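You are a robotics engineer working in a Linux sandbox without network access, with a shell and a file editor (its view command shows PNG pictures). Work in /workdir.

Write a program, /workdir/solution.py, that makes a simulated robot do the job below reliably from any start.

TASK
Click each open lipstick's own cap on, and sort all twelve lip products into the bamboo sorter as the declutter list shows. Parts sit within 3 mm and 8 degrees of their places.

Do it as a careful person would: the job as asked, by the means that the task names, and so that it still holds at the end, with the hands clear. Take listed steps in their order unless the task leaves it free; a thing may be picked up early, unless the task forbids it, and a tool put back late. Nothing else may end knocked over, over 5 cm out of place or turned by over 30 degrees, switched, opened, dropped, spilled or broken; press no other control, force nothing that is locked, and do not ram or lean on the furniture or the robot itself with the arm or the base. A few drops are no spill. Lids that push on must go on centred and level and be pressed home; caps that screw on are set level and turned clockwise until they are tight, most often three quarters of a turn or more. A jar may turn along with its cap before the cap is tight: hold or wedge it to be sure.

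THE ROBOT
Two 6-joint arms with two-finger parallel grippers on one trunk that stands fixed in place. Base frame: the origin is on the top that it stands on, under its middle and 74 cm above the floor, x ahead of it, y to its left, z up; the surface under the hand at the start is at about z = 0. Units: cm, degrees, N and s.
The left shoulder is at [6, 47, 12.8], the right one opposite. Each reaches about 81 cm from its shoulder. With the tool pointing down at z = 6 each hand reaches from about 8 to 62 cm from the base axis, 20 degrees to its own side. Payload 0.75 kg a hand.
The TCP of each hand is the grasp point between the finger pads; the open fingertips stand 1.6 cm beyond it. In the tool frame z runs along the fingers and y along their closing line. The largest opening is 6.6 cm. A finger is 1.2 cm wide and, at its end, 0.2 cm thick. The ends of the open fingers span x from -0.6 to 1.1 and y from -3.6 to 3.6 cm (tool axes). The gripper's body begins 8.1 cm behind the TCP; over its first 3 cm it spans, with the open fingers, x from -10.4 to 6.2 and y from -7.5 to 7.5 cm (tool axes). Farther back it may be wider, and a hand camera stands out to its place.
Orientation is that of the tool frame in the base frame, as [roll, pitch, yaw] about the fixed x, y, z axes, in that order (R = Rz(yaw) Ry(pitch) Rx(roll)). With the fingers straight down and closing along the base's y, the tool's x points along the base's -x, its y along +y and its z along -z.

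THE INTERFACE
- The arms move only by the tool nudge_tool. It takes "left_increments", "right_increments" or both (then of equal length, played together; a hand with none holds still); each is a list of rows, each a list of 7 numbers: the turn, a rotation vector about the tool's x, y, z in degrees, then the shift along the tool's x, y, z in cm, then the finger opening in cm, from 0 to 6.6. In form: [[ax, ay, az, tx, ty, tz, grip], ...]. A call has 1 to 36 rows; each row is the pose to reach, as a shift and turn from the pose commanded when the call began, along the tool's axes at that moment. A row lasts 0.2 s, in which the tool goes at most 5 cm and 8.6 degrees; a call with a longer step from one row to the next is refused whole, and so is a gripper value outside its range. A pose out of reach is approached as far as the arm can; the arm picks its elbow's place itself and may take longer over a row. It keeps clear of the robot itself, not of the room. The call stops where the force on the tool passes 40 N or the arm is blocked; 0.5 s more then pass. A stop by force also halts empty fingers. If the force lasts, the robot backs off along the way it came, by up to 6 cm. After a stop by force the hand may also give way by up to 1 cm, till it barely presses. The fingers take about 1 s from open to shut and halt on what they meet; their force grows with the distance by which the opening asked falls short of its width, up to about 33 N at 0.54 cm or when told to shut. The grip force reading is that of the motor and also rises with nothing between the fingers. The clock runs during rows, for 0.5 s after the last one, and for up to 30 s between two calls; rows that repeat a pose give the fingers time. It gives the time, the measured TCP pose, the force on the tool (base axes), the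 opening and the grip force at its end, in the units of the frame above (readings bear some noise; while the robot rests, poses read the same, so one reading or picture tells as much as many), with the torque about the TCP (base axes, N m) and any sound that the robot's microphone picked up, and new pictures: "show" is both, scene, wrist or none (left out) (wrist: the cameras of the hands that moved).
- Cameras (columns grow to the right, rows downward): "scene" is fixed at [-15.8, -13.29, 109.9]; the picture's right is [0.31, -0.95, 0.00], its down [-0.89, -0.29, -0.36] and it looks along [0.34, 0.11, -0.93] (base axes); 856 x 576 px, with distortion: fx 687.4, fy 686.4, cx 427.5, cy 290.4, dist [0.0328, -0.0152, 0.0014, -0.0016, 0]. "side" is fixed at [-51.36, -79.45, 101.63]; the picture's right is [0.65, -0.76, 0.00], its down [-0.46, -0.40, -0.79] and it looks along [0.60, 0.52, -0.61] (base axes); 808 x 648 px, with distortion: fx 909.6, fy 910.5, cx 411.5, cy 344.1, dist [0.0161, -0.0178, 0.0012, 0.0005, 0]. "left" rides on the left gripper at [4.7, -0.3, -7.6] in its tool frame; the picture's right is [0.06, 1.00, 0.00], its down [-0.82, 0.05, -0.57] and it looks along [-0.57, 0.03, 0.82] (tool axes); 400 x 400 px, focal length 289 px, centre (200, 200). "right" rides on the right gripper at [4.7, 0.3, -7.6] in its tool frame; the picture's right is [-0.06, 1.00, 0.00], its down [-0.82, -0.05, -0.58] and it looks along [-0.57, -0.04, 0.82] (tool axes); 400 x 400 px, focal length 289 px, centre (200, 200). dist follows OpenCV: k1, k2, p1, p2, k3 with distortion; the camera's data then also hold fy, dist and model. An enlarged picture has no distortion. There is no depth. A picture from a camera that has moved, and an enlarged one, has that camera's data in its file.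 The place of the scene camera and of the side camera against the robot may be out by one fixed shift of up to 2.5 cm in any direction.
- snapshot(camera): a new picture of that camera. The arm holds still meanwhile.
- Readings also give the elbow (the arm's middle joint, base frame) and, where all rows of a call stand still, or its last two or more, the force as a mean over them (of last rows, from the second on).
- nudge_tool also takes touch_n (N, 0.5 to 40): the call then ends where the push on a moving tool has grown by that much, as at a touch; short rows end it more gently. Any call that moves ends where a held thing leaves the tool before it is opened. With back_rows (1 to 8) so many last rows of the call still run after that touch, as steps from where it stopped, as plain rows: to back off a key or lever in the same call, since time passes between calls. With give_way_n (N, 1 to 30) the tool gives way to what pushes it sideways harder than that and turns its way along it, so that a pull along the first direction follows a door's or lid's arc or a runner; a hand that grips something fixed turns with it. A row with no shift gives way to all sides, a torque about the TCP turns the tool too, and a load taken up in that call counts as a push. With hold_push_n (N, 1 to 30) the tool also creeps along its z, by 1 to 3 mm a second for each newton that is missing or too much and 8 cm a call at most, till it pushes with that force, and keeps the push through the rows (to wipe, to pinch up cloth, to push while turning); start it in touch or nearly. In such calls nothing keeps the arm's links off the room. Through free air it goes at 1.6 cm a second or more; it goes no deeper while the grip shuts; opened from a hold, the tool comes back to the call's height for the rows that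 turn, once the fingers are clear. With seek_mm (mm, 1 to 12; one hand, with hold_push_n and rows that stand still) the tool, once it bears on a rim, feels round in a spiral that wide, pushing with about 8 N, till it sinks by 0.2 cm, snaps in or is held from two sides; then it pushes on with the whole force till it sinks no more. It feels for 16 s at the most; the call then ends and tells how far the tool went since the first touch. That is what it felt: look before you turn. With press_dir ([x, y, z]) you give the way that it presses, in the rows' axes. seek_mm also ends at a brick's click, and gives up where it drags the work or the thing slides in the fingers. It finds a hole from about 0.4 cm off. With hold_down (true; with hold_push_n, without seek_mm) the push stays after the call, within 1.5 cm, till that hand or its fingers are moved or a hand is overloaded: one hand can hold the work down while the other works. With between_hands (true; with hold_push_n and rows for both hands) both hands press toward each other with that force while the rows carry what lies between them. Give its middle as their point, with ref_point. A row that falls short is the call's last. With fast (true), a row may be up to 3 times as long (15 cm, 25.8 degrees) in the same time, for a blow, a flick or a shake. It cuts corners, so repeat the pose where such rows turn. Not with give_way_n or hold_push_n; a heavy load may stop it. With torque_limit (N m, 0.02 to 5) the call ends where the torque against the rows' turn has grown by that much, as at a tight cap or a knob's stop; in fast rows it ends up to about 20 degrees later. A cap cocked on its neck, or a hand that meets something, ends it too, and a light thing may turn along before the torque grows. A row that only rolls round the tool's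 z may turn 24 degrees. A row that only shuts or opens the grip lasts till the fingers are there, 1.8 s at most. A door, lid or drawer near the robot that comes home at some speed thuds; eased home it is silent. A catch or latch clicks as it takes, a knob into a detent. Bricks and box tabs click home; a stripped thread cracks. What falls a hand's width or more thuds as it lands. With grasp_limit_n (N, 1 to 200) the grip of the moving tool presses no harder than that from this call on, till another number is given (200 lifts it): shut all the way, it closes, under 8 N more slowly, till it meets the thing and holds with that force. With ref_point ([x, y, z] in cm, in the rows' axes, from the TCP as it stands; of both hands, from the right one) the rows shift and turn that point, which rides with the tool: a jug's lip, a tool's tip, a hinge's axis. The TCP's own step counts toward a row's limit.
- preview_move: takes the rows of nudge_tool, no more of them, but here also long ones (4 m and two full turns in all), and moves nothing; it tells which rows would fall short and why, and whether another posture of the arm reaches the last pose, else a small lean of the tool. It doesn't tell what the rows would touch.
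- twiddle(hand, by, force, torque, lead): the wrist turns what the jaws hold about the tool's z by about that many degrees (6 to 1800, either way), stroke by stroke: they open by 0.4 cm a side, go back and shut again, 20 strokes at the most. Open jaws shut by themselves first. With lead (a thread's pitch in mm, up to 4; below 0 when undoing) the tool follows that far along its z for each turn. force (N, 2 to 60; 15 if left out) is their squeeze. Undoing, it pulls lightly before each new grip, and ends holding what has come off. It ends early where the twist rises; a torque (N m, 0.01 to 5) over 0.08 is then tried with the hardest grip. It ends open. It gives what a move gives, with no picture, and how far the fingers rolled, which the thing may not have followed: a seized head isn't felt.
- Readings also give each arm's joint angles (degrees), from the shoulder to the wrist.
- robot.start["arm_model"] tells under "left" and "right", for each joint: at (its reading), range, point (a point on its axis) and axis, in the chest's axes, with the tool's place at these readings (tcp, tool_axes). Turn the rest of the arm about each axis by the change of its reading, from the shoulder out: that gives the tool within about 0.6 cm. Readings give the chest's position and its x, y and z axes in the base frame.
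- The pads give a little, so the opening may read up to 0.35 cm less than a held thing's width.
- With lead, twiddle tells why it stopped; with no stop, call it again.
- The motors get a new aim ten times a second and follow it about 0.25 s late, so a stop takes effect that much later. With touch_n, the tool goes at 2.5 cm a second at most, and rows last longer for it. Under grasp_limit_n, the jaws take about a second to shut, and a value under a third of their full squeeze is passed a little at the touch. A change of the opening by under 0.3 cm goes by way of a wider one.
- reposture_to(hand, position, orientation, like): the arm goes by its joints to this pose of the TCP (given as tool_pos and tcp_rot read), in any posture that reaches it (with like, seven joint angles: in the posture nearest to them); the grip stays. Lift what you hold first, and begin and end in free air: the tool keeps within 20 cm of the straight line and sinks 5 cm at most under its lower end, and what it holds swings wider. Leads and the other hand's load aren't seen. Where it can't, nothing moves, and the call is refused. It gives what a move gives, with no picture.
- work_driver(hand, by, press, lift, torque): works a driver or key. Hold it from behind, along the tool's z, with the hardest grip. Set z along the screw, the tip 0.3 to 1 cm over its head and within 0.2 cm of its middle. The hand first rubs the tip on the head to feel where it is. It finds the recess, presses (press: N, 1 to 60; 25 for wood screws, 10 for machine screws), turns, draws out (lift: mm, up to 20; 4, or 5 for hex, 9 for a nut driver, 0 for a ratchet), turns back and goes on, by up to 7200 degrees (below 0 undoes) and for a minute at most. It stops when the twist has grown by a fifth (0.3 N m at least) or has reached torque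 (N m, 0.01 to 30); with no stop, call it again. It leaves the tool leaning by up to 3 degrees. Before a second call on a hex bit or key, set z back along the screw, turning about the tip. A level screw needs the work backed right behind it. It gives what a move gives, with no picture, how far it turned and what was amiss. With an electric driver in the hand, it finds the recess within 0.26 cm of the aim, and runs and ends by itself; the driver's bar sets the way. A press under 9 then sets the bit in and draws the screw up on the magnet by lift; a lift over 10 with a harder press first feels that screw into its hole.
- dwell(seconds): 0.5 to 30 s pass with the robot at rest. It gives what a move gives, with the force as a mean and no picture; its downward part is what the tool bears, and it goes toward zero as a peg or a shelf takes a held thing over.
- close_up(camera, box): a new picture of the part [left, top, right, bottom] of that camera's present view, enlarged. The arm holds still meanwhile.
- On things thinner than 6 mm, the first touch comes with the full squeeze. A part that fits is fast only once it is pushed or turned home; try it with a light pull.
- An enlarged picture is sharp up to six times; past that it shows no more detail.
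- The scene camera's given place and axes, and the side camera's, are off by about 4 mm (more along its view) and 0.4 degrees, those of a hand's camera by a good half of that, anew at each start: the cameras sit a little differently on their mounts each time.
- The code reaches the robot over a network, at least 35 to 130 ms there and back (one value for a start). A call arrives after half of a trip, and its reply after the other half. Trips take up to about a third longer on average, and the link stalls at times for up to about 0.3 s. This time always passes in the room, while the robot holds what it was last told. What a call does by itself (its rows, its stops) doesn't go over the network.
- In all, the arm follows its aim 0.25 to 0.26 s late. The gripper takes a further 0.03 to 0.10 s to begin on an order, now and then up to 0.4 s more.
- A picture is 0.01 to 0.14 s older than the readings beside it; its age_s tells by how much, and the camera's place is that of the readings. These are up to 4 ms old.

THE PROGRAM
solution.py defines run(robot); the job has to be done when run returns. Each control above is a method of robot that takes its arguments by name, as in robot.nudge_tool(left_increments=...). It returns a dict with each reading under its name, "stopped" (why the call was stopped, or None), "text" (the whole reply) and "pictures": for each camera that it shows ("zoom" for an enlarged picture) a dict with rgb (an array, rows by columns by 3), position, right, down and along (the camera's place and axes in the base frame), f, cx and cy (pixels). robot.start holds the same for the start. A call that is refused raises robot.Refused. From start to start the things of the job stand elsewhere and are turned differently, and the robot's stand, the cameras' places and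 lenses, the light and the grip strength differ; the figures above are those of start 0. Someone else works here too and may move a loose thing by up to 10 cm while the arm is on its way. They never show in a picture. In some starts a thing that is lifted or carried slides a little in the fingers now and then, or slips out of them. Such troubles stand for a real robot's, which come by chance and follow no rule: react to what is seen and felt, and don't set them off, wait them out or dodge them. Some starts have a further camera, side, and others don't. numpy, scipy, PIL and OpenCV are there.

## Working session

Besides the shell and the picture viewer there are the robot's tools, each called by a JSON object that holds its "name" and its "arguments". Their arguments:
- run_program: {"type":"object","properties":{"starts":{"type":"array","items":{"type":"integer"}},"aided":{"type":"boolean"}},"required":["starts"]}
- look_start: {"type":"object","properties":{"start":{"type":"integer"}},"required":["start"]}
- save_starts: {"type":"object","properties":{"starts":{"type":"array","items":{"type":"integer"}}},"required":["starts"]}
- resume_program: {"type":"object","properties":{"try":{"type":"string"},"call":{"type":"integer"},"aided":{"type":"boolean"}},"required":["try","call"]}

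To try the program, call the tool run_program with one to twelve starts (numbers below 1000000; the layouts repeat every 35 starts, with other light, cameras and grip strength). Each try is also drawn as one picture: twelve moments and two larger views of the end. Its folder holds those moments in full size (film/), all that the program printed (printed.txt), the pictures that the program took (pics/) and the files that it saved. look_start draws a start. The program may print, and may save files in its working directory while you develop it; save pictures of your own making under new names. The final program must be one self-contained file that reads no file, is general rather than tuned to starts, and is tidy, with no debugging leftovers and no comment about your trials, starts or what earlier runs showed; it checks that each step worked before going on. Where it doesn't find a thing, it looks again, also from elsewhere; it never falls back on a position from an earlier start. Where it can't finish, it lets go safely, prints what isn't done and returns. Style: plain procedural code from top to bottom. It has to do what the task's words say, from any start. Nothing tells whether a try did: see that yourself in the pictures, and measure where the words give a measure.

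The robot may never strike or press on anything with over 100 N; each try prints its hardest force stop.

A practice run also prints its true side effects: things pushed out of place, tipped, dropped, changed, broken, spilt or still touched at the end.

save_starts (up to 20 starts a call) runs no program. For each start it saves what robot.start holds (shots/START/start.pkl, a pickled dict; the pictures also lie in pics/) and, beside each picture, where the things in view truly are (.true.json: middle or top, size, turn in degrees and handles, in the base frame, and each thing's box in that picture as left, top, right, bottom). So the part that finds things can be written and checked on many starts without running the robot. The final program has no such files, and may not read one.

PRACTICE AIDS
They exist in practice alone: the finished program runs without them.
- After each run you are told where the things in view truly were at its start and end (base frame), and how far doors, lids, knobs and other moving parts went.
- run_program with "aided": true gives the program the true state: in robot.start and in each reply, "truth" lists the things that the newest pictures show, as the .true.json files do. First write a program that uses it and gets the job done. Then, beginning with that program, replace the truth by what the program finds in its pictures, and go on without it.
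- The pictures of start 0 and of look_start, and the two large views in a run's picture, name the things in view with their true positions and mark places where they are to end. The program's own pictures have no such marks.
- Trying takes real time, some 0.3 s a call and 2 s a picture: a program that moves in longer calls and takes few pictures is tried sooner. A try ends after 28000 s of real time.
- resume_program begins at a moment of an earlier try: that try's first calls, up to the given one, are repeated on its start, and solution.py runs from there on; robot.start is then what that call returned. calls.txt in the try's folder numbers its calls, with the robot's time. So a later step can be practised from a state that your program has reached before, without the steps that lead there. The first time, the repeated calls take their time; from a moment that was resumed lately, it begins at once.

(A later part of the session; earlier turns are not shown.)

View /workdir/v/ends.png

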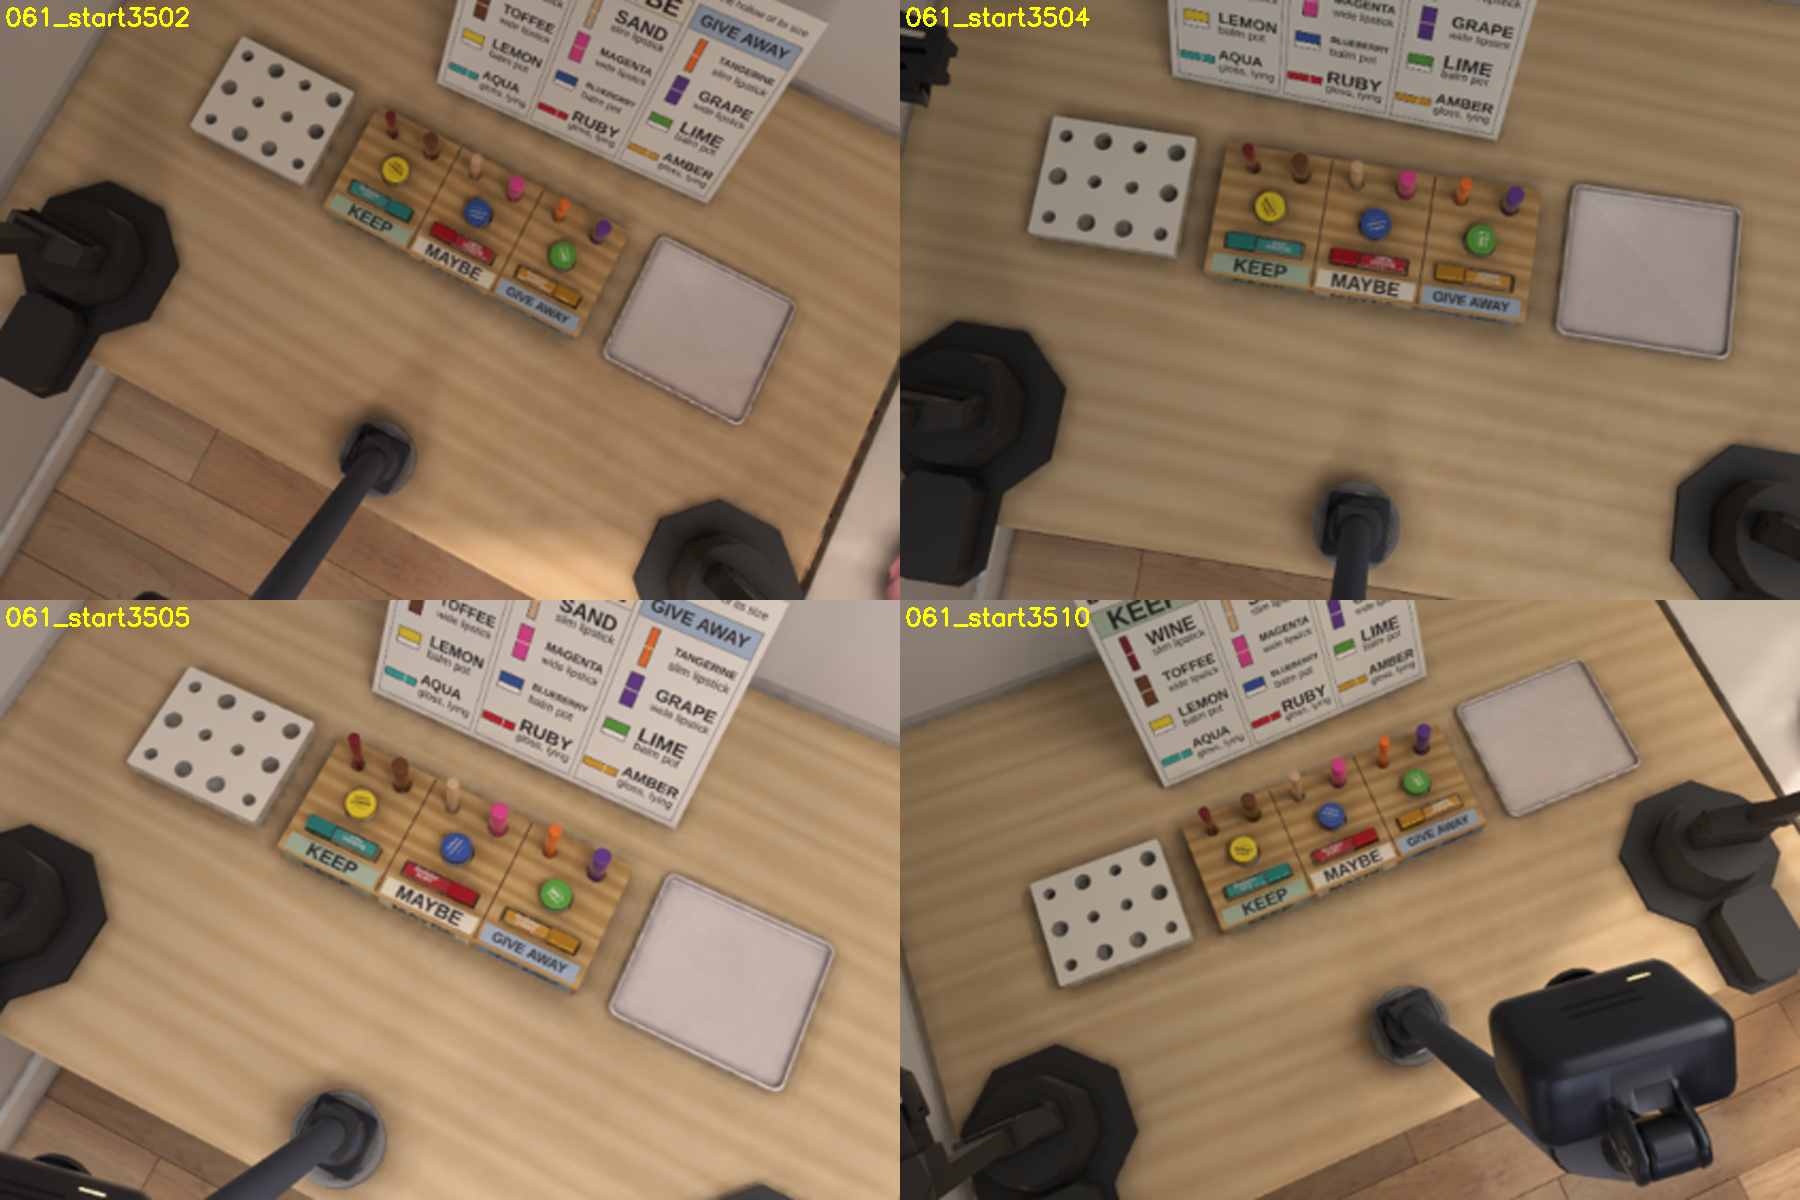

